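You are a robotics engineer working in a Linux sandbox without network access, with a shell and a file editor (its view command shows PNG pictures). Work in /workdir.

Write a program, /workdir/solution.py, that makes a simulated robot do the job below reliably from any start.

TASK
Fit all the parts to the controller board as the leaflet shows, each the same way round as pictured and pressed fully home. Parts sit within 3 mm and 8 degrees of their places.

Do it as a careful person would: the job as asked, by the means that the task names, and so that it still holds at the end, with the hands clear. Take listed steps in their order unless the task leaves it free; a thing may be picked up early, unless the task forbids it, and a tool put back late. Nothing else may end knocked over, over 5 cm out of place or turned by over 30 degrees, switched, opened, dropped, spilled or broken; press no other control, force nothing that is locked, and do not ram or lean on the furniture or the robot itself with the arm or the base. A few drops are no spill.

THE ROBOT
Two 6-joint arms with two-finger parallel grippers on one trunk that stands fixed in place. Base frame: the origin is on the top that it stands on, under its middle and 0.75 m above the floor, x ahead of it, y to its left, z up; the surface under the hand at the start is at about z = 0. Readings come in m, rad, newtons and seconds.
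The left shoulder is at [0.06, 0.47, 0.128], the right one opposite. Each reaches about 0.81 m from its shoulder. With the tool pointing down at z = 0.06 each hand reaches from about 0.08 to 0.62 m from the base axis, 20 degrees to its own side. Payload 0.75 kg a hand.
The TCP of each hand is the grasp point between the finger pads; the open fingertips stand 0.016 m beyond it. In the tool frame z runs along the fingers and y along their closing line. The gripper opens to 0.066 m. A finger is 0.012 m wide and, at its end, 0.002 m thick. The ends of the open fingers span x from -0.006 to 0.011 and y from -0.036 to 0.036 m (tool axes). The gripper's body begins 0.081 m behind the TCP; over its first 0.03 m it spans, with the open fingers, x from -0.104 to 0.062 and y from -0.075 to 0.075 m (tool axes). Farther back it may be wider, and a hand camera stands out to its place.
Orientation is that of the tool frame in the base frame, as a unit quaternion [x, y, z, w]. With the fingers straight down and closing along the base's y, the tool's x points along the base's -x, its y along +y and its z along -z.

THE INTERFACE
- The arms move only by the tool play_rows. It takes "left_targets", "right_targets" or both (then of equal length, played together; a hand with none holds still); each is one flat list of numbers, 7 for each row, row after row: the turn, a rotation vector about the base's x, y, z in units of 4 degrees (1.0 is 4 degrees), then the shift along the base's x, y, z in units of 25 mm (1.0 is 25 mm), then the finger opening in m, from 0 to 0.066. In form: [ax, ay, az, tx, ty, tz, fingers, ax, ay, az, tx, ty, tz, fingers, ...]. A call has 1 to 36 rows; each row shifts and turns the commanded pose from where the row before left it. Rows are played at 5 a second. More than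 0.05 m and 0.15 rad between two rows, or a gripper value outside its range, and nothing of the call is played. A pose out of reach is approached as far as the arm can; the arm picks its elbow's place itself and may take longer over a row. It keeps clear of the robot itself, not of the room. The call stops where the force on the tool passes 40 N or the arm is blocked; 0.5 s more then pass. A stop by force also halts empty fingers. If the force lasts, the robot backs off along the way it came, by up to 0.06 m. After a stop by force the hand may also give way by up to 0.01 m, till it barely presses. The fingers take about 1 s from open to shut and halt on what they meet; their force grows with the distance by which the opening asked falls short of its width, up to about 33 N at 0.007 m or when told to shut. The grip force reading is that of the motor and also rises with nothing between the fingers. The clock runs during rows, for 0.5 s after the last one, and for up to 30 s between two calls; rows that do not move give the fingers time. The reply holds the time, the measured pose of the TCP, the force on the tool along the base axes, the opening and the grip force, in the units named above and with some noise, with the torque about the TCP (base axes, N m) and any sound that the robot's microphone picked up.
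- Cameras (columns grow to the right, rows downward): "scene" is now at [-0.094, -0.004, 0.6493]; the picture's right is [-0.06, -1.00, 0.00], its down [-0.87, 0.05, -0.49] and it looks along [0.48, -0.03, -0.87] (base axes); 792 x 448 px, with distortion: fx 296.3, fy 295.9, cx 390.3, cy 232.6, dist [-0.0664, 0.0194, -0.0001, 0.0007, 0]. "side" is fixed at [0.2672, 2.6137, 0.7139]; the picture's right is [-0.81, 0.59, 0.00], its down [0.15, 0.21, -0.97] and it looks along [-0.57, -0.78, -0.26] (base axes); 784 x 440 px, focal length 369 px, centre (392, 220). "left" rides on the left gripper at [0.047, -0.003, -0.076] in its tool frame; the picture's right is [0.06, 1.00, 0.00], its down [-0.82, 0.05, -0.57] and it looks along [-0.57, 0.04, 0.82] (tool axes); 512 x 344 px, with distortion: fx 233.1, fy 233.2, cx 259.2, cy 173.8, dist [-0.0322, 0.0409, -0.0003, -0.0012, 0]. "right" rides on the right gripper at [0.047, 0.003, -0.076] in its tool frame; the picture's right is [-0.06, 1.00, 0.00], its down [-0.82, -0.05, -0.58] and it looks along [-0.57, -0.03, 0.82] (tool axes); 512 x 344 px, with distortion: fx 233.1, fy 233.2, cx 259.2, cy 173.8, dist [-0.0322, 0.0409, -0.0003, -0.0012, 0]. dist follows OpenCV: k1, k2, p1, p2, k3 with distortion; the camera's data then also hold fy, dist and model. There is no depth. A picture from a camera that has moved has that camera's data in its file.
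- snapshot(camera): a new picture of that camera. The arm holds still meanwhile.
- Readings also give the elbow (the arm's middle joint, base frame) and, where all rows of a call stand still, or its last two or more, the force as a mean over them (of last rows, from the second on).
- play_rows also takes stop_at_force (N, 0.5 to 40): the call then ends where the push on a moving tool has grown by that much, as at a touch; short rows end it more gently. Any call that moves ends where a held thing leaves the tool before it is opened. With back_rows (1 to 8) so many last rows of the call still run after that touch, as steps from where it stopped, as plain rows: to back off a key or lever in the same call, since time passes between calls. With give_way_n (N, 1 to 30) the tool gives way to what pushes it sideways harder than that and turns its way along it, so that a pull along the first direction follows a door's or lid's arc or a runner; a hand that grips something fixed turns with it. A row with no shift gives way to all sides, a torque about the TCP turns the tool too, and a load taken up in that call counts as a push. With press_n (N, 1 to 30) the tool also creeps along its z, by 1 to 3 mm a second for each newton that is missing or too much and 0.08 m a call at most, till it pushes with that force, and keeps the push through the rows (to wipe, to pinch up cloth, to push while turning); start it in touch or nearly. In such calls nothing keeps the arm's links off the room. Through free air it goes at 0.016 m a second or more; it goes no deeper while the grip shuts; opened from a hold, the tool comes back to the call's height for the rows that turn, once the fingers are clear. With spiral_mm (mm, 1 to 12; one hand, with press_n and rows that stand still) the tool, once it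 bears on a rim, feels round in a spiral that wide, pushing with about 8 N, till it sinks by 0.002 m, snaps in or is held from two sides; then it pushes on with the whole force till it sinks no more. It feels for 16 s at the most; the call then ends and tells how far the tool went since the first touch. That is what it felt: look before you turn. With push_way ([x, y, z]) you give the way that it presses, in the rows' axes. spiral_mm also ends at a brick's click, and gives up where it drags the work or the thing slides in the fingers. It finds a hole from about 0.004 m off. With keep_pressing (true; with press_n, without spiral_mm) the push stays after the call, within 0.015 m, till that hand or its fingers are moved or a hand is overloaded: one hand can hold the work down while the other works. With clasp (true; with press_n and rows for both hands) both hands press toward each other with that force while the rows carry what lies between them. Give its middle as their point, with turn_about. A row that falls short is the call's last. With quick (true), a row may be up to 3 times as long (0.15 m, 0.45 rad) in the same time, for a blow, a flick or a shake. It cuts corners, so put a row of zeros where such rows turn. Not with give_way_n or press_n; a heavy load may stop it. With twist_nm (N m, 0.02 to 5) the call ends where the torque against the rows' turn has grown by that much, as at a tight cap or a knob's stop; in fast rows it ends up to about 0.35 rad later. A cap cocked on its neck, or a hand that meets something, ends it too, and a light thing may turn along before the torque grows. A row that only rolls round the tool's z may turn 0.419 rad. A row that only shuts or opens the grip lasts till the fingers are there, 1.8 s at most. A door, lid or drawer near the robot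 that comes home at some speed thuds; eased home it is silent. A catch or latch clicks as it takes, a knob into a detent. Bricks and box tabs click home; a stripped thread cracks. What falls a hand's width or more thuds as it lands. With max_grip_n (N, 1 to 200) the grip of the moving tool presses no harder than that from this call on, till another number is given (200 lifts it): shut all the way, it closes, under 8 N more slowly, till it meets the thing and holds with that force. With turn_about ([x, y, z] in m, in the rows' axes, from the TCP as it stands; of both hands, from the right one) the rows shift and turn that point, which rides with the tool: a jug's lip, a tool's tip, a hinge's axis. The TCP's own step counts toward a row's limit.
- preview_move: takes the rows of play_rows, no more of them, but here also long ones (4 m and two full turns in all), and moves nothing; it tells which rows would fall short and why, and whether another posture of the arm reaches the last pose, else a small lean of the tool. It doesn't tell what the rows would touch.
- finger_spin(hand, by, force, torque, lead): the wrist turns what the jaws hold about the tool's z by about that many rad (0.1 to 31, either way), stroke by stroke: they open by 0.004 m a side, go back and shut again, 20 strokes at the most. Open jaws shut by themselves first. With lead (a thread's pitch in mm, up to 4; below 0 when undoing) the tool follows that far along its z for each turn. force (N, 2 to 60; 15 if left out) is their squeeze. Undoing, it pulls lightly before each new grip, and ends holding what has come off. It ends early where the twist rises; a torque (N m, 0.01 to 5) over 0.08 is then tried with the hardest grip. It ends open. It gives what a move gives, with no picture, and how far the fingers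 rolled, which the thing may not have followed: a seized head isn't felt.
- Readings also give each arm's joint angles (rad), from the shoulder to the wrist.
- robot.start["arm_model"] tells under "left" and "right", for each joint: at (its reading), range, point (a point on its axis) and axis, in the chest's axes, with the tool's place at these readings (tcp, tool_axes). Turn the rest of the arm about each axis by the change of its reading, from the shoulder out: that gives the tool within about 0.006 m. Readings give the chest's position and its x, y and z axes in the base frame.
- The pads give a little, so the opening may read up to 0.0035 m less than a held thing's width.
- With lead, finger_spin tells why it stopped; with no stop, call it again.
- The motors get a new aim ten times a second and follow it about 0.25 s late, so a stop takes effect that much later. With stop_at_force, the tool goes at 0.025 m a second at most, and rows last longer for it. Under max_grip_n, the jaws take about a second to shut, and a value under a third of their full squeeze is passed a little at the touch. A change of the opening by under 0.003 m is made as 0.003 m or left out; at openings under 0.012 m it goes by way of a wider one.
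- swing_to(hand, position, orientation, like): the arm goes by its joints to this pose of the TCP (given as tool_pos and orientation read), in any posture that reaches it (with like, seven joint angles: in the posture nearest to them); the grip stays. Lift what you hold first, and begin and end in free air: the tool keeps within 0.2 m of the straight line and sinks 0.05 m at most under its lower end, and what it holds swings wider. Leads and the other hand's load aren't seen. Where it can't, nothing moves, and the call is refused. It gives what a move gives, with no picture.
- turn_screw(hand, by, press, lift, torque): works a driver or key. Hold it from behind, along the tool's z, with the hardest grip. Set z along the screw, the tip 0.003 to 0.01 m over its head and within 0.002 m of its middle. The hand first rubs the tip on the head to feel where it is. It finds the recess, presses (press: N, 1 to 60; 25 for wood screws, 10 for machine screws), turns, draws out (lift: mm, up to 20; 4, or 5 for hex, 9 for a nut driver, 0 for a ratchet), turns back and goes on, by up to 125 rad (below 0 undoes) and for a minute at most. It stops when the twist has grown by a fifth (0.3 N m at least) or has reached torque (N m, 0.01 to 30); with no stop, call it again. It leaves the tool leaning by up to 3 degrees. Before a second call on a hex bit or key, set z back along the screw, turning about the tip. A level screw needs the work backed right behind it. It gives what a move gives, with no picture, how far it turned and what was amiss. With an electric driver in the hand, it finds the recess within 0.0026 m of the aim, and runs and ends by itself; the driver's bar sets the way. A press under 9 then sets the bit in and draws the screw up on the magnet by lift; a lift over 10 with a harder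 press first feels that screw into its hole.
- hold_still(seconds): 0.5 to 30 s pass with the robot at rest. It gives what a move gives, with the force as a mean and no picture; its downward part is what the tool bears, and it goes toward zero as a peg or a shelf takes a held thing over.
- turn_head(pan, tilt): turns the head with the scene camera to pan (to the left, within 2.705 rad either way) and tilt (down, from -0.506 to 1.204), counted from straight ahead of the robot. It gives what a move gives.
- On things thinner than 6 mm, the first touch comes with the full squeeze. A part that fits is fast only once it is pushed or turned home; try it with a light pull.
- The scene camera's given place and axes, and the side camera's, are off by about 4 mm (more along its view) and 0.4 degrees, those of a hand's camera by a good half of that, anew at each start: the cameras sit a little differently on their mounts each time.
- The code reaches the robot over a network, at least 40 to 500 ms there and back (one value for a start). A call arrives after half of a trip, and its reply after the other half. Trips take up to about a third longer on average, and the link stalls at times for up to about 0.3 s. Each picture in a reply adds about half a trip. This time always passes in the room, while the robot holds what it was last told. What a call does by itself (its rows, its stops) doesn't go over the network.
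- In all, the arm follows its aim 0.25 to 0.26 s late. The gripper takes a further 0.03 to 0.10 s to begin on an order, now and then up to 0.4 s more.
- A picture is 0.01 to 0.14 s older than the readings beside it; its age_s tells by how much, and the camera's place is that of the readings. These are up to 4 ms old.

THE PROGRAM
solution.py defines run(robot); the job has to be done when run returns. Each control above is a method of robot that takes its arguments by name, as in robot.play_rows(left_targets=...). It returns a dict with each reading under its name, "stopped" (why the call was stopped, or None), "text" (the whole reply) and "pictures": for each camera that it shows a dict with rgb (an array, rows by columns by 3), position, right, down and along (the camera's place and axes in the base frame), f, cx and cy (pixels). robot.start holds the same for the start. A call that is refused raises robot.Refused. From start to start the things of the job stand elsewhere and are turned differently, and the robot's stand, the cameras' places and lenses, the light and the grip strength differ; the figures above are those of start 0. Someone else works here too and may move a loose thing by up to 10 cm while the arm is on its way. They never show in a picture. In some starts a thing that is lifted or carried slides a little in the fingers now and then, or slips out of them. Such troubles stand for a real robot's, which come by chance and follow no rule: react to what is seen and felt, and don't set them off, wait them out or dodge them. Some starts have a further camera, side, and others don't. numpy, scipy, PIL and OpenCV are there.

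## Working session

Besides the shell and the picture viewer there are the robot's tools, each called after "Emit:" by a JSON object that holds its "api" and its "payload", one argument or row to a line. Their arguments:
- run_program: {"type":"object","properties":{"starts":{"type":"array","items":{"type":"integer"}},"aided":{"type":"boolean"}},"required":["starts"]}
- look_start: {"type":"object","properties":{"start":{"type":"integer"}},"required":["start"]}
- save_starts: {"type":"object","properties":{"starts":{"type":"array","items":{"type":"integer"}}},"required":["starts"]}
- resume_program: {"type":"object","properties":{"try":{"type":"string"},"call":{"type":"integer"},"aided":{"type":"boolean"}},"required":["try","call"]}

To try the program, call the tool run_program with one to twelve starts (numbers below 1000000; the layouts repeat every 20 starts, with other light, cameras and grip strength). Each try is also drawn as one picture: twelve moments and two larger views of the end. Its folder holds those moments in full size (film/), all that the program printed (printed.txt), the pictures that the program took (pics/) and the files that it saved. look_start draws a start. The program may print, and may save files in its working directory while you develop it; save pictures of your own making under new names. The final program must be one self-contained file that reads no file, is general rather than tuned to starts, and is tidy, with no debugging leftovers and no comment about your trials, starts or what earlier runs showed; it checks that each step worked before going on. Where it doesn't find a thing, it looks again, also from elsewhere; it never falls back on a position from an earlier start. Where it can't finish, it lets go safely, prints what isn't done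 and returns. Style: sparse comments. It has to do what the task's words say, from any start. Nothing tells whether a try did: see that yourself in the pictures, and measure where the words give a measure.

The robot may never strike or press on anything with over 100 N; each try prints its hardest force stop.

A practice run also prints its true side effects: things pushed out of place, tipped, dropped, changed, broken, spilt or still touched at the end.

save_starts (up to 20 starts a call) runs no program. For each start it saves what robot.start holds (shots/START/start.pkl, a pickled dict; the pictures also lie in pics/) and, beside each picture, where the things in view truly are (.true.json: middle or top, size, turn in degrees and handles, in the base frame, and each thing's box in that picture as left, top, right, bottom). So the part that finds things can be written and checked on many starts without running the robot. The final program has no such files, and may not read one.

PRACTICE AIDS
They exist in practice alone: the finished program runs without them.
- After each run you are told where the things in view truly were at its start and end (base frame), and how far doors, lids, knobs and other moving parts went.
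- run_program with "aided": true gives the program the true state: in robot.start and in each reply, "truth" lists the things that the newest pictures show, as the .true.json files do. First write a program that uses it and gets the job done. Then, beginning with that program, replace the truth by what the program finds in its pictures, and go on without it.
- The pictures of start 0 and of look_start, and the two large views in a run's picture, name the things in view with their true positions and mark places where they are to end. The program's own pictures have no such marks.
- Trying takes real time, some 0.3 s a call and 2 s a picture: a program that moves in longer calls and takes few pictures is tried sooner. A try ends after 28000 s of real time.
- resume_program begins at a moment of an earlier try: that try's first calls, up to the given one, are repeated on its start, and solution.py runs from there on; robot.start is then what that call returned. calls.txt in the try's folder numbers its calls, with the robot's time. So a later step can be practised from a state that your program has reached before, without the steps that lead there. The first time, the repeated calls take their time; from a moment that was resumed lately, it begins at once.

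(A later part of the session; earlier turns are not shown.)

```bash
cd /workdir; cat src/d_view.py src/e_fit.py
```

```text
# ---------------------------------------------------------------- seeing

class View:
    """An undistorted picture and the pose T of the camera that took it."""
    maps = {}

    def __init__(self, picture):
        rgb = np.ascontiguousarray(picture["rgb"], np.float32)
        self.h, self.w = rgb.shape[:2]
        self.f = np.array([picture["f"], picture.get("fy", picture["f"])], float)
        self.c = np.array([picture["cx"], picture["cy"]], float)
        dist = np.array(picture.get("dist", np.zeros(5)), float)
        key = (*self.f, *self.c, *dist)
        if key not in self.maps:
            K = np.array([[self.f[0], 0, self.c[0]], [0, self.f[1], self.c[1]], [0, 0, 1]])
            u, v = cv2.initUndistortRectifyMap(K, dist, None, K, (self.w, self.h), cv2.CV_32FC1)
            inside = (u > 1) & (v > 1) & (u < self.w - 2) & (v < self.h - 2)
            inside[[0, -1]] = inside[:, [0, -1]] = False
            self.maps[key] = u, v, inside
        u, v, inside = self.maps[key]
        self.rgb = cv2.remap(rgb, u, v, cv2.INTER_CUBIC, borderMode=cv2.BORDER_REPLICATE).clip(0, 255)
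        self.clear = inside.astype(np.uint8)
        U, _, V = np.linalg.svd(np.array([picture[k] for k in ("right", "down", "along")], float).T)
        self.read = pose(U @ V, 1000 * np.array(picture["position"], float))
        self.T = self.read

    def pixel(self, local):
        return local[..., :2] / np.maximum(local[..., 2:], 1.0) * self.f + self.c

    def project(self, P):
        return self.pixel(apply(inv(self.T), P))

    def rays(self, uv):
        return np.concatenate([(uv - self.c) / self.f, np.ones(uv.shape[:-1] + (1,))], -1)

    def ground(self, uv, z):
        d = self.rays(np.asarray(uv, float)) @ self.T[:3, :3].T
        return self.T[:3, 3] + d * ((z - self.T[2, 3]) / np.minimum(d[..., 2:], -1e-3))

    def sample(self, uv, image=None, mode=cv2.INTER_LINEAR):
        uv = np.ascontiguousarray(uv, np.float32)
        out = cv2.remap(self.rgb if image is None else image, uv[None] if uv.ndim == 2 else uv, None, mode)
        return out[0] if uv.ndim == 2 else out

    def shows(self, uv):
        return self.sample(uv, self.clear, cv2.INTER_NEAREST) > 0


class Hits:
    """What the rays through pixels uv meet first among bodies, a list of (shape, pose)."""

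    def __init__(self, view, bodies, uv):
        size = uv.shape[:-1]
        uv = uv.reshape(-1, 2)
        n = len(uv)
        rays = view.rays(uv).T.astype(np.float32)
        depth = np.full(n, np.inf, np.float32)
        body, solid, face = np.full(n, -1), np.full(n, -1), np.full(n, 4)
        material, up = np.zeros(n, int), np.ones(n, np.float32)
        order = np.argsort(uv[:, 0], kind="stable")
        us, vs = uv[order].T
        for b, (shape, T) in enumerate(bodies):
            M = inv(T) @ view.T
            corners = apply(inv(M), shape.corners)
            px = view.pixel(corners)
            low, high = px.min(1), px.max(1)
            cut = corners[..., 2].min(1) < 1
            low[cut], high[cut] = -1e9, 1e9
            first, last = np.searchsorted(us, low[:, 0]), np.searchsorted(us, high[:, 0])
            todo = np.flatnonzero((last > first) & (corners[..., 2].max(1) > 1))
            if not len(todo):
                continue
            D = M[:3, :3].astype(np.float32) @ rays + np.float32(1e-9)
            ups = FACES @ T[2, :3]
            for i in todo:
                v = vs[first[i]:last[i]]
                k = order[first[i]:last[i]][(v >= low[i, 1]) & (v <= high[i, 1])]
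                if not len(k):
                    continue
                d = D[:, k]
                o = (M[:3, 3] - shape.mid[i]).astype(np.float32)[:, None]
                middle, reach = -o / d, shape.half[i].astype(np.float32)[:, None] / np.abs(d)
                if shape.round[i]:
                    a = d[0] ** 2 + d[1] ** 2
                    middle[:2] = -(o[0] * d[0] + o[1] * d[1]) / a
                    root = middle[0] ** 2 - (o[0] ** 2 + o[1] ** 2 - shape.half[i, 0] ** 2) / a
                    reach[:2] = np.sign(root) * np.sqrt(np.abs(root))
                enter = middle - reach
                near = enter.max(0)
                hit = (near < (middle + reach).min(0)) & (near > 0) & (near < depth[k])
                k, axis = k[hit], enter[:, hit].argmax(0)
                side = 2 * axis + (D[axis, k] > 0)
                if shape.round[i]:
                    side[axis < 2] = 0
                depth[k], body[k], solid[k], face[k] = near[hit], b, i, side
                material[k], up[k] = shape.material[i], ups[side]
        self.depth, self.body, self.solid, self.face, self.material, self.up = (
            a.reshape(size) for a in (depth, body, solid, face, material, up))

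    def colours(self):
        return PALETTE[self.material] * (0.58 + 0.3 * self.up + 0.12 * self.up ** 2)[..., None]


ACROSS = np.arange(-4.25, 4.3, 0.5)
TAPS = np.arange(-3, 3.1, 1.0)
TAPER = np.exp(-0.5 * (TAPS / 2.2) ** 2)


class Edges:
    """The visible edges of some of the bodies, each with the colours expected across it."""

    def __init__(self, view, bodies, chosen, learn=False, most=900):
        self.view = view
        parts = []
        for b in chosen:
            shape, T = bodies[b]
            P, tangent, owner = shape.edges(apply(inv(T), view.T[:3, 3]))
            parts.append((apply(T, P), tangent @ T[:3, :3].T, np.full(len(P), b), owner, np.arange(len(P))))
        P, tangent, body, owner, index = map(np.concatenate, zip(*parts))
        uv, depth = view.project(P), apply(inv(view.T), P)[:, 2]
        along = (view.project(P + 0.1 * tangent) - uv) * depth[:, None] / (0.1 * view.f[0])
        normal = unit(along) @ [[0, 1], [-1, 0]]
        k = np.flatnonzero((depth > 20) & (np.linalg.norm(along, axis=1) > 0.3)
                           & view.shows(uv + 4 * normal) & view.shows(uv - 4 * normal))
        if len(k):
            h = Hits(view, bodies, uv[k, None] + normal[k, None] * np.array([[-0.25], [0.25]]))
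            own = (h.body == body[k, None]) & (h.solid == owner[k, None])
            own &= np.abs(h.depth - depth[k, None]) < 0.9 + 0.006 * depth[k, None]
            k = k[own.any(1)]
        if len(k) > most:
            k = k[np.linspace(0, len(k) - 1, most).astype(int)]
        self.count = len(k)
        self.P, self.normal, self.body, self.index = P[k], normal[k], body[k], index[k]
        self.tangent, self.owner = tangent[k], owner[k]
        if not self.count:
            return
        across = uv[k, None] + normal[k, None] * ACROSS[:, None]
        h = Hits(view, bodies, across)
        colours = h.colours()
        if learn:
            colours = self.learn(h, colours, view.sample(across), view.shows(across))
        x = (TAPS[:, None] - (ACROSS[1:] + ACROSS[:-1]) / 2) / 0.95
        self.pattern = np.einsum("tk,nkc->ntc", np.exp(-0.5 * x * x) * 0.42, np.diff(colours, axis=1))
        self.pattern *= TAPER[:, None]
        self.contrast = np.linalg.norm(self.pattern, axis=(1, 2))
        self.pattern /= self.contrast[:, None, None] + 1e-6

    @staticmethod
    def learn(hits, colours, seen, shown):
        """Replace nominal colours by those that the picture has inside each kind of face."""
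        kind = ((hits.body + 1) * len(PALETTE) + hits.material) * 6 + hits.face
        inner = shown.copy()
        for s in (1, 2, 3):
            inner[:, s:] &= kind[:, s:] == kind[:, :-s]
            inner[:, :-s] &= kind[:, s:] == kind[:, :-s]
        if not inner.any():
            return colours
        colours = colours * np.median((seen[inner] + 8) / (colours[inner] + 8), axis=0)
        for k in np.unique(kind[inner]):
            found = seen[inner & (kind == k)]
            trust = len(found) / (len(found) + 4)
            colours[kind == k] += trust * (np.median(found, axis=0) - colours[kind == k])
        return colours

    def responses(self, P, reach):
        """How well the picture fits each pattern at whole-pixel offsets along the normal."""
        uv = self.view.project(P)
        steps = np.arange(-reach - 3.5, reach + 3.6)
        line = uv[:, None] + self.normal[:, None] * steps[:, None]
        side = (self.normal @ [[0, 1], [-1, 0]])[:, None]
        seen = sum(self.view.sample(line + s * side) for s in (-1, 0, 1)) / 3
        shown = self.view.shows(line)
        slope = np.diff(seen, axis=1) * (shown[:, 1:] & shown[:, :-1])[..., None]
        window = np.lib.stride_tricks.sliding_window_view(slope, len(TAPS), axis=1) * TAPER
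        dot = np.einsum("nsct,ntc->ns", window, self.pattern)
        power = np.einsum("nsct,nsct->ns", window, window)
        return uv, dot / np.sqrt(power + 25), np.sqrt(power)

    def match(self, P, reach):
        """For each edge point: where along its normal the picture has it, and how surely."""
        uv, fit, strength = self.responses(P, reach + 1)
        offset = np.arange(-reach, reach + 1)
        mid, before, after = fit[:, 1:-1], fit[:, :-2], fit[:, 2:]
        sure = (mid.clip(0.45) - 0.45) / 0.55 * strength[:, 1:-1] / (strength[:, 1:-1] + 10)
        sure *= (mid >= before) & (mid > after) & (self.contrast > 4)[:, None]
        n, k = np.arange(len(P)), (sure * np.exp(-(offset / (reach + 0.5)) ** 2)).argmax(1)
        fine = 0.5 * (before - after)[n, k] / np.minimum((before + after - 2 * mid)[n, k], -1e-4)
        return np.sum(uv * self.normal, 1) + offset[k] + fine.clip(-0.5, 0.5), sure[n, k]

    def slopes(self, P):
        """Pixels along each normal for a millimetre of motion of its point."""
        view = self.view
        c = apply(inv(view.T), P)
        n = self.normal * view.f / c[:, 2:]
        return np.c_[n, -np.sum(n * c[:, :2], 1) / c[:, 2]] @ view.T[:3, :3].T


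# ---------------------------------------------------------------- fitting poses to pictures

def stiffness(degrees, millimetres, axes=np.eye(3)):
    """How firmly a pose is believed, given its spread about and along some axes."""
    A = np.kron(np.eye(2), axes)
    return A @ np.diag(np.r_[np.ones(3) * degrees * DEG, np.ones(3) * millimetres] ** -2.0) @ A.T


class Fit:
    """Moves the frame T, and some bodies with it, till their edges lie on those in the views."""

    def __init__(self, views, bodies, chosen, T, prior, reaches, belief=None, most=700):
        belief = T if belief is None else belief
        rides = {b: inv(T) @ bodies[b][1] for b in chosen}
        moved = np.inf
        for step, reach in enumerate(reaches):
            if moved > 1.5:
                now = [(shape, T @ rides[b] if b in rides else P) for b, (shape, P) in enumerate(bodies)]
                edges = [Edges(v, now, chosen, learn=step > 0, most=most) for v in views]
                edges = [(E, apply(inv(T), E.P)) for E in edges if E.count > 3]
                moved = np.inf if step == 0 else 0
            rows = [(np.zeros((0, 6)), np.zeros(0), np.zeros(0), np.zeros(0))]
            for E, local in edges:
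                P = apply(T, local)
                found, sure = E.match(P, reach)
                s = E.slopes(P)
                rows.append((np.c_[np.cross(P - T[:3, 3], s), s], found - np.sum(E.view.project(P) * E.normal, 1),
                             sure, np.minimum(E.contrast / 20, 1)))
            J, miss, sure, plain = map(np.concatenate, zip(*rows))
            d, off = np.zeros(6), gap(belief, T)
            for width in (0.8 * reach, 0.5 * reach, 0.3 * reach):
                w = sure / (1 + ((miss - J @ d) / width) ** 2) ** 2
                self.information = J.T @ (J * w[:, None]) / (0.25 * reach) ** 2
                d = np.linalg.solve(self.information + prior, J.T @ (w * miss) / (0.25 * reach) ** 2 + prior @ off)
            T = nudge(T, d)
            moved += np.abs(J @ d).max(initial=0)
        self.T, self.count = T, len(miss)
        self.support = float(np.sum(sure * np.exp(-(miss - J @ d) ** 2)))
        self.quality = self.support / (plain.sum() + 3)


def best_shift(edges, reach):
    """The shift in pixels that lays most edges on the picture's."""
    _, fit, strength = edges.responses(edges.P, 2 * reach)
    good = ((fit.clip(0.45) - 0.45) * strength / (strength + 10)).astype(np.float32)
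    good = cv2.GaussianBlur(good, (9, 1), 0.7 + reach / 15)
    shifts = np.mgrid[-reach:reach + 1, -reach:reach + 1].reshape(2, -1)
    k = np.rint(edges.normal @ shifts).astype(int) + 2 * reach
    votes = np.take_along_axis(good, k, 1).sum(0) * (1 - 0.1 * np.sum(shifts ** 2, 0) / reach ** 2)
    return shifts[:, votes.argmax()]


def locate(view, bodies, chosen, tool, prior, search=0):
    """Correct the camera's pose by bodies of known place; the fit's pose is that of the tool."""
    mount, belief = inv(tool) @ view.T, tool
    if search:
        edges = Edges(view, bodies, chosen, most=400)
        if edges.count > 20:
            du, dv = best_shift(edges, search) / view.f
            view.T = view.T @ pose(turn([dv, -du, 0]))
            tool = view.T @ inv(mount)
    reaches = (8, 6, 4, 3, 2, 2) if search > 8 else (4, 3, 2, 2)
    fit = Fit([view], bodies, chosen, tool, prior, reaches, tool @ inv(belief) @ tool)
    fit.T = tool @ inv(fit.T) @ tool
    view.T = fit.T @ mount
    return fit


def find_kit(view):
    """The flat motion that brings the kit, as this view has it, to the origin."""
    cell = 5.0
    X, Y = np.meshgrid(np.arange(-600, 600, cell), np.arange(-600, 600, cell))
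    local = apply(inv(view.T), np.stack([X, Y, np.full_like(X, 16)], -1))
    uv = view.pixel(local)
    shown = view.shows(uv) & (local[..., 2] > 20)
    r, g, b = np.log(view.sample(uv) + 10).transpose(2, 0, 1)
    blue = shown & (b - r > 0.3) & (b > g)
    green = shown & (g - r > 0.25) & (g - b > 0.15)
    plain = shown & ~blue & ~green
    best = (-np.inf, None)
    u, v = np.meshgrid(np.arange(-70, 71) * cell, np.arange(-70, 71) * cell)
    for yaw in range(-30, 31, 3):
        x, y = np.abs(apply(rot(EZ, -yaw), np.stack([u, v, u], -1))[..., :2]).transpose(2, 0, 1)
        board, plate = (x < 90) & (y < 61), (x < 100) & (y < 70)
        mat, rim = (x < 290) & (y < 105), (x < 320) & (y < 135)
        mat, rim = 1.0 * (mat & ~plate), 1.0 * (rim & ~mat)
        score = sum(cv2.filter2D(found.astype(np.float32), -1, weights.astype(np.float32), borderType=0)
                    for found, weights in ((blue, mat - rim - board), (green, 3 * board - 2 * mat), (plain, -mat)))
        k = score.argmax()
        if score.flat[k] > best[0]:
            best = score.flat[k], rot(EZ, -yaw) @ shift(-X.flat[k], -Y.flat[k])
    return best[1]
```

```bash
cd /workdir; cat src/f_arm.py
```

```text
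# ---------------------------------------------------------------- the arms

class Trouble(Exception):
    """A step didn't work out."""


SHOULDER = dict(left=np.array([60, 470, 128.0]), right=np.array([60, -470, 128.0]))
AXES = np.array([EZ, EY, EY, EZ, EY, EZ])
LINKS = np.array([(0, 0, 0), (59.5, 0, 300), (0, 0, 300), (0, 0, 0), (0, 0, 0), (0, 0, 199.7)])
LOWEST = np.array([-3.05, -1.815, 0.035, -3.05, -1.83, -3.05])
HIGHEST = np.array([3.05, 1.22, 3.107, 3.05, 2.2, 3.05])


def forward(side, q):
    """The tool's pose in the base frame, and its turn and shift for a turn of each joint."""
    R, p, axes, points = np.eye(3), SHOULDER[side], [], []
    for axis, angle, link in zip(AXES, q, LINKS):
        axes.append(R @ axis)
        points.append(p)
        R = R @ turn(axis * angle)
        p = p + R @ link
    return pose(R, p), np.c_[axes, np.cross(axes, p - np.array(points))].T


def inverse(side, T):
    """Joint angles for a pose in the base frame, with the elbow up and the wrist bent down."""
    w = T[:3, 3] - LINKS[5, 2] * T[:3, 2] - SHOULDER[side]
    upper, fore, kink = norm(LINKS[1]), LINKS[2, 2], np.arctan2(LINKS[1, 0], LINKS[1, 2])
    c = (w @ w - upper ** 2 - fore ** 2) / (2 * upper * fore)
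    if abs(c) > 1:
        return None
    bend, waist = np.arccos(c), np.arctan2(w[1], w[0])
    lean = np.arctan2(norm(w[:2]), w[2]) - np.arctan2(fore * np.sin(bend), upper + fore * np.cos(bend)) - kink
    M = (turn(EZ * waist) @ turn(EY * (lean + bend + kink))).T @ T[:3, :3]
    return np.array([waist, lean, bend + kink, np.arctan2(M[1, 2], M[0, 2]),
                     np.arccos(M[2, 2].clip(-1, 1)), np.arctan2(M[2, 1], -M[2, 0])])


def nearest_angles(side, T, q):
    for _ in range(3):
        at, J = forward(side, q)
        W = np.array([200, 200, 200, 1, 1, 1.0])
        q = q + np.linalg.solve((J.T * W ** 2) @ J + np.eye(6), (J.T * W ** 2) @ gap(T, at))
    return q


# The finger on the tool's +y side, with y counted from half the opening.
TIP = np.array([3.3, 0, 15.8])
WEDGE = np.array([(-1.55, 0.1, 15.8), (8.2, 0.1, 15.8), (8.2, 1.9, 15.8), (-23.6, 6.15, -45), (15.35, 17.7, -20),
                  (-29.5, 7.8, -62), (22, 32, -52), (-25, 36, -62), (26, 5, -45)])
KNUCKLE = np.array([(x, y, z) for y in (7, 32) for x, z in ((28, -50), (32, -54), (33.5, -59), (33, -70), (-27, -70))])
OUTLINE = [(3, 0, np.linspace(0, 0.95, 16)), (0, 1, np.linspace(0.25, 0.75, 4)), (2, 4, np.linspace(0.06, 1, 10))]


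def both_fingers(points, opening):
    return [(points + EY * opening / 2) * (1, s, 1) for s in (-1, 1)]


def hide_fingers(view, mount, opening):
    covered = np.zeros_like(view.clear)
    for points in both_fingers(WEDGE, opening) + both_fingers(KNUCKLE, opening):
        hull = cv2.convexHull(np.rint(view.pixel(apply(inv(mount), points))).astype(np.int32))
        cv2.fillConvexPoly(covered, hull, 1)
    view.clear = view.clear & (1 - cv2.dilate(covered, np.ones((3, 3), np.uint8)))


def measure_mount(shots, nominal):
    """Where the camera sits on the gripper, from the fingers' outline in (view, opening) pairs."""
    P = np.vstack([WEDGE[a] + t[:, None] * (WEDGE[b] - WEDGE[a]) for a, b, t in OUTLINE])
    Q = np.vstack([WEDGE[a] + (t[:, None] - 0.001) * (WEDGE[b] - WEDGE[a]) for a, b, t in OUTLINE])
    mount, prior = nominal, stiffness(0.2, 2.0)
    for reach in (18, 12, 7, 4, 3, 3):
        H, g = prior.copy(), prior @ gap(nominal, mount)
        steps = np.arange(-reach - 2, reach + 2.1, 0.5)
        for view, opening in shots:
            for s, p, q in zip((-1, 1), both_fingers(P, opening), both_fingers(Q, opening)):
                c = apply(inv(mount), p)
                uv = view.pixel(c)
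                outward = s * unit(view.pixel(apply(inv(mount), q)) - uv) @ [[0, 1], [-1, 0]]
                grey = view.sample(uv[:, None] + outward[:, None] * steps[:, None]).mean(2)
                dark = np.minimum.accumulate(grey[:, ::-1], axis=1)[:, ::-1] ** 0.5
                rise = (dark[:, 4:] - dark[:, :-4]) * (grey[:, :-4] < np.median(grey[:, 0]) + 40)
                n, k = np.arange(len(p)), rise[:, 2:-2].argmax(1) + 2
                peak = np.stack([(grey[n, k + j + 4] - grey[n, k + j]).clip(1e-3) for j in range(-2, 3)], 1)
                miss = steps[k + 2] + peak @ np.arange(-1, 1.1, 0.5) / peak.sum(1)
                w = (rise[n, k] > 0.8) * view.shows(uv) / (1 + (miss / (0.4 * reach)) ** 2) / (0.2 * reach) ** 2
                m = outward * view.f / c[:, 2:]
                slope = np.c_[m, -np.sum(m * c[:, :2], 1) / c[:, 2]] @ mount[:3, :3].T
                J = np.c_[np.cross(slope, p - mount[:3, 3]), -slope]
                H += J.T @ (J * w[:, None])
                g += J.T @ (w * miss)
        mount = nudge(mount, np.linalg.solve(H, g))
    return mount


class Rig:
    """Where the robot stands and how its joints misread, learned from located pictures."""
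    SPREAD = np.r_[[2.5 * DEG] * 6, [0.25 * DEG] * 3, [0.7] * 3, [0.7] * 3, [0.3 * DEG] * 2]

    def __init__(self):
        self.first = rot(EZ, 90) @ shift(-330)
        self.spread = np.r_[0.1 * DEG, 0.1 * DEG, 20 * DEG, 150, 150, 1.0, self.SPREAD, self.SPREAD]
        self.x = np.zeros(len(self.spread))
        self.covariance = np.diag(self.spread ** 2)
        self.sightings = []

    @staticmethod
    def slots(side):
        return 6 + len(Rig.SPREAD) * (side == "right") + np.arange(len(Rig.SPREAD))

    @property
    def stand(self):
        """The base frame as seen from the board."""
        return nudge(self.first, self.x[:6])

    def model(self, side, q):
        """The tool's true pose for joint readings q, and how it depends on the unknowns."""
        slots, stand = self.slots(side), self.stand
        x = self.x[slots]
        load = forward(side, q)[1][5, 1:3] / 200 + (2.2, 1.0)
        T, J = forward(side, q + x[:6] + np.r_[0, x[15:] * load, 0, 0, 0])
        T = stand @ shift(*x[12:15]) @ T @ pose(turn(x[6:9]), x[9:12])
        A, B = np.kron(np.eye(2), stand[:3, :3]), np.kron(np.eye(2), T[:3, :3])
        D = np.zeros((6, len(self.x)))
        D[:, :6] = np.eye(6)
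        D[3:, :3] = np.cross(np.eye(3), T[:3, 3] - stand[:3, 3]).T
        D[:, slots] = np.c_[A @ J, B, A[:, 3:], A @ J[:, 1:3] * load]
        return T, D

    def learn(self, side, q, T, information):
        noise = np.linalg.inv(information + stiffness(20, 200)) + np.linalg.inv(stiffness(0.15, 0.6))
        self.sightings.append([side, q, T, np.linalg.inv(noise)])
        self.sightings = self.sightings[:20] + self.sightings[20:][-60:]
        for _ in range(3 if len(self.sightings) < 12 else 1):
            H, g = np.diag(self.spread ** -2.0), -self.x / self.spread ** 2
            for s, angles, seen, W in self.sightings:
                at, D = self.model(s, angles)
                miss = gap(seen, at)
                w = 1 if len(self.sightings) < 12 else 1 / (1 + miss @ W @ miss / 30)
                H += w * D.T @ W @ D
                g += w * D.T @ W @ miss
            self.covariance = np.linalg.inv(H)
            self.x += self.covariance @ g

    def doubt(self, side, q):
        D = self.model(side, q)[1]
        return D @ self.covariance @ D.T + np.linalg.inv(stiffness(0.2, 0.9))


def hand_pose(point, yaw, lean):
    """The tool with its fingertips' middle at a point.

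    At yaw 0 the camera is on the robot's side; a positive lean tips the hand toward the camera.
    """
    return shift(*point) @ rot(EZ, 90 + yaw) @ rot(EY, 180 - lean) @ shift(*-TIP)


def band(side, q):
    """How far each joint's aim has to lead it before it slides."""
    reach = abs(forward(side, q)[1][5, 1]) / 500
    return np.array([1.5 + reach, 1.0 + 13 * reach ** 2, 5, 3.0, 3.2, 2.3]) / 1000


def between(side, a, b, ease=False):
    """Joint angles from a to b, near enough to each other for a row each."""
    J = np.stack([forward(side, a + t * (b - a))[1] @ (b - a) for t in (0, 0.25, 0.5, 0.75, 1)])
    angle, length = np.linalg.norm(J[:, :3], axis=1).max(), np.linalg.norm(J[:, 3:], axis=1).max()
    n = int(max(angle / 0.115, length / 33)) + 1
    ts = list(np.arange(1, n) / n)
    if ease:
        ts += [1 - left / length for left in (17, 9, 4.5, 2, 0.7) if left < 0.7 * length / n]
    return [a + t * (b - a) for t in ts + [1]]


class Hand:
    """One arm with its gripper and camera."""
    SAG = np.array([0, 0.9, 0.9, 0, 0, 0])
    SPRING = np.array([43, 265, 227, 10.4, 37, 10.4]) * 1000

    def __init__(self, robot, rig, side):
        self.robot, self.rig, self.side = robot, rig, side
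        self.opening, self.heard, self.stopped = 66.0, "", None
        self.lag, self.drift, self.seen_at = np.zeros((3, 6))
        self.note(robot.start)
        view = View(robot.start["pictures"][side])
        self.told_mount = inv(forward(side, self.q)[0]) @ view.read
        self.mount = measure_mount([(view, self.width)], self.told_mount)

    def note(self, reply):
        side = self.side
        a, s = reply[side + "_joint angles"], 1 if side == "right" else -1
        q = np.array([s * a[0], a[1], a[3], s * a[4], a[5], s * a[6]])
        read = pose(Rotation.from_quat(reply[side + "_orientation"]).as_matrix(),
                    1000 * np.array(reply[side + "_tool_pos"]))
        T, J = forward(side, q)
        A = J.T * np.array([1000, 1000, 1000, 10, 10, 10]) ** 2
        self.q = q + np.linalg.solve(A @ J + np.eye(6) * 1600 ** 2, A @ gap(read, T))
        self.width, self.squeeze = 1000 * reply[side + "_opening"], reply[side + "_grasp_force"]
        self.force = self.rig.stand[:3, :3] @ reply[side + "_force"]

    def pose_at(self, q):
        near = np.exp(-np.sum((q - self.seen_at) ** 2) / 0.5 ** 2)
        return nudge(self.rig.model(self.side, q)[0], near * self.drift)

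    @property
    def tool(self):
        return self.pose_at(self.q)

    def rough_angles(self, T):
        q = inverse(self.side, inv(self.rig.stand) @ T)
        return None if q is None else q - self.rig.x[self.rig.slots(self.side)[:6]]

    def angles(self, T):
        """The joint readings at which the tool truly has the pose T, or None."""
        q = self.rough_angles(T)
        for _ in range(3):
            if q is not None:
                q = inverse(self.side, forward(self.side, q)[0] @ inv(self.pose_at(q)) @ T)
        return q

    def slopes(self, point):
        """Turn and shift of a point that rides with the tool, for a turn of each joint."""
        J = np.kron(np.eye(2), self.rig.stand[:3, :3]) @ forward(self.side, self.q)[1]
        J[3:] += np.cross(J[:3].T, point - self.tool[:3, 3]).T
        return J

    def play(self, aims, opening=None, **options):
        """Lead the arm's aim through joint angles, one to a row."""
        side = self.side
        self.opening = self.opening if opening is None else opening
        sag = self.SAG * band(side, self.q)
        poses = [forward(side, q - sag)[0] for q in [self.q + self.lag] + list(aims)]
        rows = [np.r_[gap(B, A) / np.repeat([4 * DEG, 25], 3), self.opening / 1000] for A, B in zip(poses, poses[1:])]
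        for first in range(0, len(rows), 36):
            reply = self.robot.play_rows(**{side + "_targets": np.ravel(rows[first:first + 36]).tolist()}, **options)
            self.heard += "".join(line for line in reply["text"].splitlines() if line.startswith("heard"))
            self.stopped = reply["stopped"]
            if self.stopped:
                break
        self.note(reply)

    def go(self, *goals, ease=True, opening=None, **options):
        """Move through joint angles, with each joint's aim ahead of it by its friction."""
        start, q, lag, aims, travel = self.q, self.q, self.lag, [], np.zeros(6)
        for goal in goals:
            width = band(self.side, goal)
            ahead = np.where(np.abs(goal - q) > 0.0005 + 0.2 * width, np.sign(goal - q) * width, lag)
            leg = between(self.side, q, goal, ease and goal is goals[-1])
            aims += [(q + leg[0] + lag + ahead) / 2] * bool(np.abs(ahead - lag).max() > 0.004) + [a + ahead for a in leg]
            travel += np.abs(goal - q)
            q, lag = goal, ahead
        self.play(aims + aims[-1:], opening, **options)
        moved, stuck = self.q - start, (aims[-1] - self.q).clip(-width, width)
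        self.lag = np.where(travel > 0.025, lag, np.where(np.abs(moved) > 0.002, np.sign(moved) * width, stuck))
        if self.stopped:
            self.lag = np.zeros(6)

    def near(self, T):
        """Joint angles for a pose close by. The shoulder's friction is large, so it isn't reversed for little."""
        q = self.angles(T)
        if q is None:
            raise Trouble("out of reach")
        d = q - self.q
        if d[1] * self.lag[1] <= 0 and abs(d[1]) < 0.009:
            J = self.slopes(apply(self.tool, TIP)) / np.array([0.6 * DEG] * 3 + [0.3, 0.3, 1.2])[:, None]
            free = [0, 2, 3, 4, 5]
            d[free], d[1] = d[free] + np.linalg.lstsq(J[:, free], J[:, 1] * d[1], rcond=None)[0], 0
        return self.q + d

    def miss(self, T):
        return gap(self.tool @ shift(*TIP), T @ shift(*TIP))

    def reach(self, T, flat=1.0, height=2.0, degrees=1.0, tries=3):
        """Bring the fingertips to a pose close by, within some millimetres sideways and in height."""
        for _ in range(tries):
            self.go(self.near(T))
            miss = self.miss(T)
            log('      reach', miss * S6)  # dev
            if self.stopped or (norm(miss[3:5]) < flat and abs(miss[5]) < height and norm(miss[:3]) < degrees * DEG):
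                break

    def grip(self, opening):
        self.play([self.q + self.lag], opening)

    def lean_on(self, point, forces):
        """Aim beyond what the tool touches, by as much as the joints yield to these downward forces."""
        yields = -self.slopes(point)[5] / self.SPRING
        self.play([self.q + self.lag + force * yields for force in forces])

    def look(self, bodies, fixed):
        """Take a picture and place its camera by the things of known place in it."""
        view = View(self.robot.snapshot(camera=self.side)["pictures"][self.side])
        hide_fingers(view, self.mount, self.width)
        self.q = nearest_angles(self.side, view.read @ inv(self.told_mount), self.q)
        T, doubt = self.rig.model(self.side, self.q)[0], self.rig.doubt(self.side, self.q)
        spread = np.sqrt(np.diag(doubt))
        pixels = 300 * (norm(spread[:3]) + norm(spread[3:]) / 150)
        view.T = T @ self.mount
        if norm(spread[3:]) > 60:
            T = find_kit(view) @ T
            view.T, doubt = T @ self.mount, np.linalg.inv(stiffness(4, 25))
        fit = locate(view, bodies, fixed, T, np.linalg.inv(doubt), int(min(pixels, 25)))
        view.located = fit.quality > 0.35 and fit.support > 25
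        if view.located:
            self.rig.learn(self.side, self.q, fit.T, fit.information)
            self.seen_at, self.drift = self.q, gap(fit.T, self.rig.model(self.side, self.q)[0])
        view.T, view.fit = self.tool @ self.mount, fit
        return view
```

```bash
cd /workdir; cat src/g_room.py src/h_find.py
```

```text
# ---------------------------------------------------------------- the room

def block(xs, ys, zs, spacing):
    """Points on the faces of a box."""
    axes = [np.linspace(a, b, int(abs(b - a) / spacing) + 2) for a, b in (xs, ys, zs)]
    P = np.stack(np.meshgrid(*axes), -1).reshape(-1, 3)
    return P[((P == P.min(0)) | (P == P.max(0))).sum(1) > 1]


FINGER = np.array([(x, y, TIP[2] - s) for s in (0, 3, 7, 12, 18, 26, 36, 48, 62, 76)
                   for x in np.linspace(-1.6 - 0.37 * s, 8.2 + 0.3 * s, 3 + (s > 10) + (s > 30))
                   for y in (0.1 + 0.09 * s, min(1.9 + 0.44 * s, 34))])
PALM = np.vstack([block((-23, 23), (-72, 72), (-113, -74), 16), block((30, 62), (-15, 15), (-105, -74), 16),
                  block((-106, -60), (-24, 24), (-140, -101), 17), block((-122, -121), (-24, 24), (-130, -118), 20),
                  block((-30, 30), (-36, 36), (-235, -130), 40)])
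SHEET = Shape([box("silk", 0, 0, 420, 3, 0, 297)], 4)
SHEET_LEAN = rot(EX, -27)


class Part:
    def __init__(self, name, T):
        self.name, self.shape, self.T, self.place = name, SHAPES[name], T, None

    @property
    def middle(self):
        return apply(self.T, self.shape.centre)


class Room:
    """What is known to stand where."""

    def __init__(self, rig):
        self.rig, self.board, self.parts = rig, np.eye(4), []
        self.leaflet = shift(0, 125) @ SHEET_LEAN

    def bodies(self):
        return [(KIT, np.eye(4)), (BOARD, self.board)] + [(part.shape, part.T) for part in self.parts]

    def number(self, part):
        return 2 + self.parts.index(part)

    def on_board(self):
        return [1] + [self.number(part) for part in self.parts if part.place]

    def move_board(self, T):
        for part in self.parts:
            if part.place:
                part.T = T @ inv(self.board) @ part.T
        self.board = T

    def floor(self, P):
        """The height of the table, the mat or the board under points."""
        on = np.abs(apply(inv(self.board), P)[..., :2] - (0, 0.9))
        return np.select([(on < (91, 62)).all(-1), (on < (100, 70)).all(-1),
                          (np.abs(P[..., :2] - (0, 0.9)) < (291, 106)).all(-1)], [PCB, 13.3, MAT], 0.0)


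class Obstacles:
    """The room as boxes, to tell how freely a hand stands among them."""

    def __init__(self, room, but=None):
        self.room, stand = room, room.rig.stand
        boxes = [(shift(0, 0, -50), (2000, 2000, 50)), (shift(0, 0.9), (290, 105, MAT))]
        boxes += [(T @ shift(*mid), half) for shape, T in room.bodies()[:2] for mid, half in zip(shape.mid, shape.half)
                  if half[2] > 0.7 and half[0] < 200]
        boxes += [(part.T @ shift(*part.shape.centre), part.shape.size / 2) for part in room.parts if part is not but]
        boxes += [(room.leaflet @ shift(0, 50, 148), (215, 52, 150)),
                  (shift(600), (205, 250, 90)), (shift(-600), (210, 250, 25)),
                  (stand, (30, 30, 700)), (stand, (60, 60, 40))]
        boxes += [(stand @ shift(*at[:2]), (105, 105, 90)) for at in SHOULDER.values()]
        backs = np.array([inv(T) for T, _ in boxes], np.float32)
        self.R, self.t = backs[:, :3, :3].transpose(1, 0, 2).reshape(-1, 3), backs[:, :3, 3].T.reshape(-1, 1)
        self.half = np.array([half for _, half in boxes], np.float32).T.reshape(-1, 1)

    def distances(self, P):
        out = (np.abs(self.R @ P.T.astype(np.float32) + self.t) - self.half).reshape(3, -1, len(P))
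        return np.sqrt((np.maximum(out, 0) ** 2).sum(0))

    def leeway(self, T, opening, side, q, load=None, spare=0):
        """The least gap to the room, as a share of the gap that each bit of the arm ought to keep."""
        fingers = np.vstack(both_fingers(FINGER, opening))
        P = apply(T, np.vstack([fingers, PALM] + ([] if load is None else [load])))
        wrist = apply(T, -LINKS[5])
        elbow = apply(self.room.rig.stand, SHOULDER[side] + turn(EZ * q[0]) @ turn(EY * q[1]) @ LINKS[1])
        gaps = self.distances(np.vstack([P, wrist + np.arange(0, 1.1, 0.25)[:, None] * (elbow - wrist)]))
        gaps[:2, :len(fingers)] += 3 * (fingers[:, 2] > 5)
        gaps = gaps.min(0)
        wanted = np.r_[2.5 + 0.08 * (TIP[2] - fingers[:, 2]), np.full(len(P) - len(fingers), 12)] + spare
        return min((gaps[:-5] / wanted).min(), (gaps[-5:].min() - 45) / 20)


# ---------------------------------------------------------------- planning

HOLDS = {  # for a grip along the part's x and along its y: its middle and its width
    "processor": (((0, 0, 3.2), 44), ((0, 0, 3.2), 18.4)), "driver": (((0, 0, 4.5), 20.2), ((1, 0, 11), 12.8)),
    "relay": (((0, 0, 12), 19.9), ((0, 0, 12), 15.5)), "red fuse": (((0, 0, 7), 19), ((0, 0, 8), 4)),
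    "blue fuse": (((0, 0, 7), 19), ((0, 0, 8), 4)), "terminal": (((0, 0, 8), 21.1), ((0, 0, 8), 13.5)),
    "power": (((0, 0, 8), 11), ((0, 0, 8), 13.5)), "knob": (((0, 0, 9), 17), ((0, 0, 9), 17))}
SLANTS = [s * a for a in (20, 42, 48, 66, 90, 114, 132, 138, 160) for s in (-1, 1)] + [0, 180]
SIDE_TILT = dict(processor=13.7, driver=4.8)
UPRIGHT, OVERTURNED = 5, 4


class Grasp:
    """A way to hold a part: the fingers close along one of its axes and slant about that axis."""

    def __init__(self, name, axis, sign, slant):
        middle, self.width = HOLDS[name][axis]
        self.axis, self.sign, self.slant = axis, sign, slant
        y, z = sign * np.eye(3)[axis], -turn(np.eye(3)[axis] * slant * DEG) @ EZ
        self.tool = pose(np.c_[np.cross(y, z), y, z], middle + 2 * z) @ shift(*-TIP)
        self.opening = self.width + 10 + 2.5 * (name == "driver" and axis == 1)
        self.least_height = 0.3 if "fuse" in name else 2.0

    def at(self, T, room):
        """The tool's pose for a part at T, raised where the fingertips would meet the floor."""
        tool = T @ self.tool
        tips = apply(tool, np.vstack(both_fingers(FINGER[:6], self.opening)))
        return lifted(tool, max(0, (room.floor(tips) + self.least_height - tips[:, 2]).max()))


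def resting(name, face):
    """The pose of a part that lies on one of its faces, with its middle over the origin."""
    R = [rot(EY, 90), rot(EY, -90), rot(EX, -90), rot(EX, 90), rot(EX, 180), np.eye(4)][face]
    if face in (2, 3):
        R = rot(EX, SIDE_TILT.get(name, 0) * (1 if face == 3 else -1)) @ R
    x, y, _ = apply(R, SHAPES[name].centre)
    return shift(-x, -y, -apply(R, SHAPES[name].corners)[..., 2].min()) @ R


def face_down(T):
    return int((FACES @ T[2, :3]).argmin())


def joint_leeway(q):
    return min(((HIGHEST - q) / 0.3).min(), ((q - LOWEST) / 0.3).min(), (q[4] - 0.25) / 0.4,
               (q[2] - 0.42) / 0.3, (2.3 - abs(q[3])) / 0.4)


def effort(hand, T, opening, obstacles):
    """How unwelcome a pose of the tool is."""
    slant = np.arccos(np.clip(-T[2, 2], -1, 1)) / DEG
    q = hand.rough_angles(T) if slant < 58 and abs(T[2, 1]) < 0.6 else None
    joints = -1 if q is None else joint_leeway(q)
    room = -1 if joints < 0.3 else obstacles.leeway(T, opening, hand.side, q)
    if room < 0.2:
        return np.inf
    return 0.15 * (slant / 50) ** 2 + 1.5 * max(0, 1 - joints) ** 2 + 3 * max(0, 1 - room) ** 2 + 0.05 * (1.5 - q[2])


class Plan:
    """The next grasp of a part and where it is to go: into its place, or onto the table to be taken anew."""

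    def __init__(self, room, hands, part, place, shunned=()):
        name, obstacles = part.name, Obstacles(room, part)
        fuse = "fuse" in name
        ways = [(hand, Grasp(name, axis, sign, slant))
                for hand in hands for axis in (0, 1) for sign in (-1, 1) for slant in SLANTS]

        def efforts(T, chosen=ways):
            return np.array([effort(hand, grasp.at(T, room), grasp.opening, obstacles)
                             if (hand, grasp) in chosen and (T[2, :3] @ grasp.tool[:3, 2]) < -0.5 else np.inf
                             for hand, grasp in ways])

        seats = [room.board @ seat(place) @ rot(EZ, a) for a in ((0, 180) if fuse else (0,))]
        fit_for_seating = [way for way in ways if way[1].slant == 0 or (fuse and way[1].axis == 0)]
        seating = np.array([efforts(T, fit_for_seating) for T in seats])
        left, goals = seating.min(0), [seats[k] for k in seating.argmin(0)]
        final = np.ones(len(ways), bool)
        first = efforts(part.T) + [sum(2.0 for key in shunned if key == self.key(*way)) for way in ways]
        if (first + left).min() > 1.2:
            down = face_down(part.T)
            faces = {2, 3} if fuse else {down, UPRIGHT} | ({2, 3} if down == OVERTURNED else set())
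            stops = [shift(*spot) @ rot(EZ, yaw) @ resting(name, face)
                     for spot in self.spots(room, obstacles) for yaw in range(0, 360, 30) for face in faces]
            table = np.array([efforts(T) for T in stops])
            for _ in range(4):
                through = table + 1 + (table + left).min(1, keepdims=True)
                for k in np.flatnonzero(through.min(0) < left - 1e-9):
                    left[k], goals[k], final[k] = through[:, k].min(), stops[through[:, k].argmin()], False
        k = (first + left).argmin()
        self.cost, (self.hand, self.grasp), self.goal, self.final = (first + left)[k], ways[k], goals[k], final[k]

    @staticmethod
    def key(hand, grasp):
        return hand.side, grasp.axis, grasp.sign, grasp.slant

    @staticmethod
    def spots(room, obstacles):
        """Free bits of table between the robot and the mat."""
        middle = room.rig.stand[0, 3]
        spots = np.array([(middle + x, -152, 0) for x in (-170, -75, 0, 75, 170)])
        return spots[obstacles.distances(spots + 8 * EZ)[2:].min(0) > 32]


# ---------------------------------------------------------------- finding the parts

def fit_part(room, part, views, T, prior, reaches, about=None):
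    """Fit a part from the pose T on; the prior is about its middle unless another frame is given."""
    frame = pose(t=apply(T, part.shape.centre)) if about is None else about
    bodies = room.bodies()
    number = room.number(part) if part in room.parts else len(bodies)
    bodies[number:number + 1] = [(part.shape, T)]
    fit = Fit(views, bodies, [number], frame, prior, reaches, most=300)
    fit.T = fit.T @ inv(frame) @ T
    return fit


def laid_flat(room, name, T):
    """The nearest pose in which the part rests on a level floor."""
    middle, rest = apply(T, SHAPES[name].centre), resting(name, face_down(T))
    M = T[:3, :3] @ rest[:3, :3].T
    yaw = np.arctan2(M[1, 0] - M[0, 1], M[0, 0] + M[1, 1]) / DEG
    return shift(*middle[:2], room.floor(middle)) @ rot(EZ, yaw) @ rest


def refine(room, part, views, reaches=(10, 7, 5, 3, 2)):
    """Fit a loose part freely, then as lying flat if that suits the pictures as well."""
    fit = fit_part(room, part, views, part.T, stiffness(np.array([4, 4, 10]), np.array([5, 5, 1.5])), reaches)
    flat = laid_flat(room, part.name, fit.T)
    off = gap(flat @ shift(*part.shape.centre), fit.T @ shift(*part.shape.centre))
    if norm(off[:3]) < 9 * DEG and abs(off[5]) < 3:
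        level = fit_part(room, part, views, flat, stiffness(np.array([0.2, 0.2, 5]), np.array([3, 3, 0.3])), (4, 3, 2, 2))
        if level.support > 0.85 * fit.support:
            return level
    return fit
```

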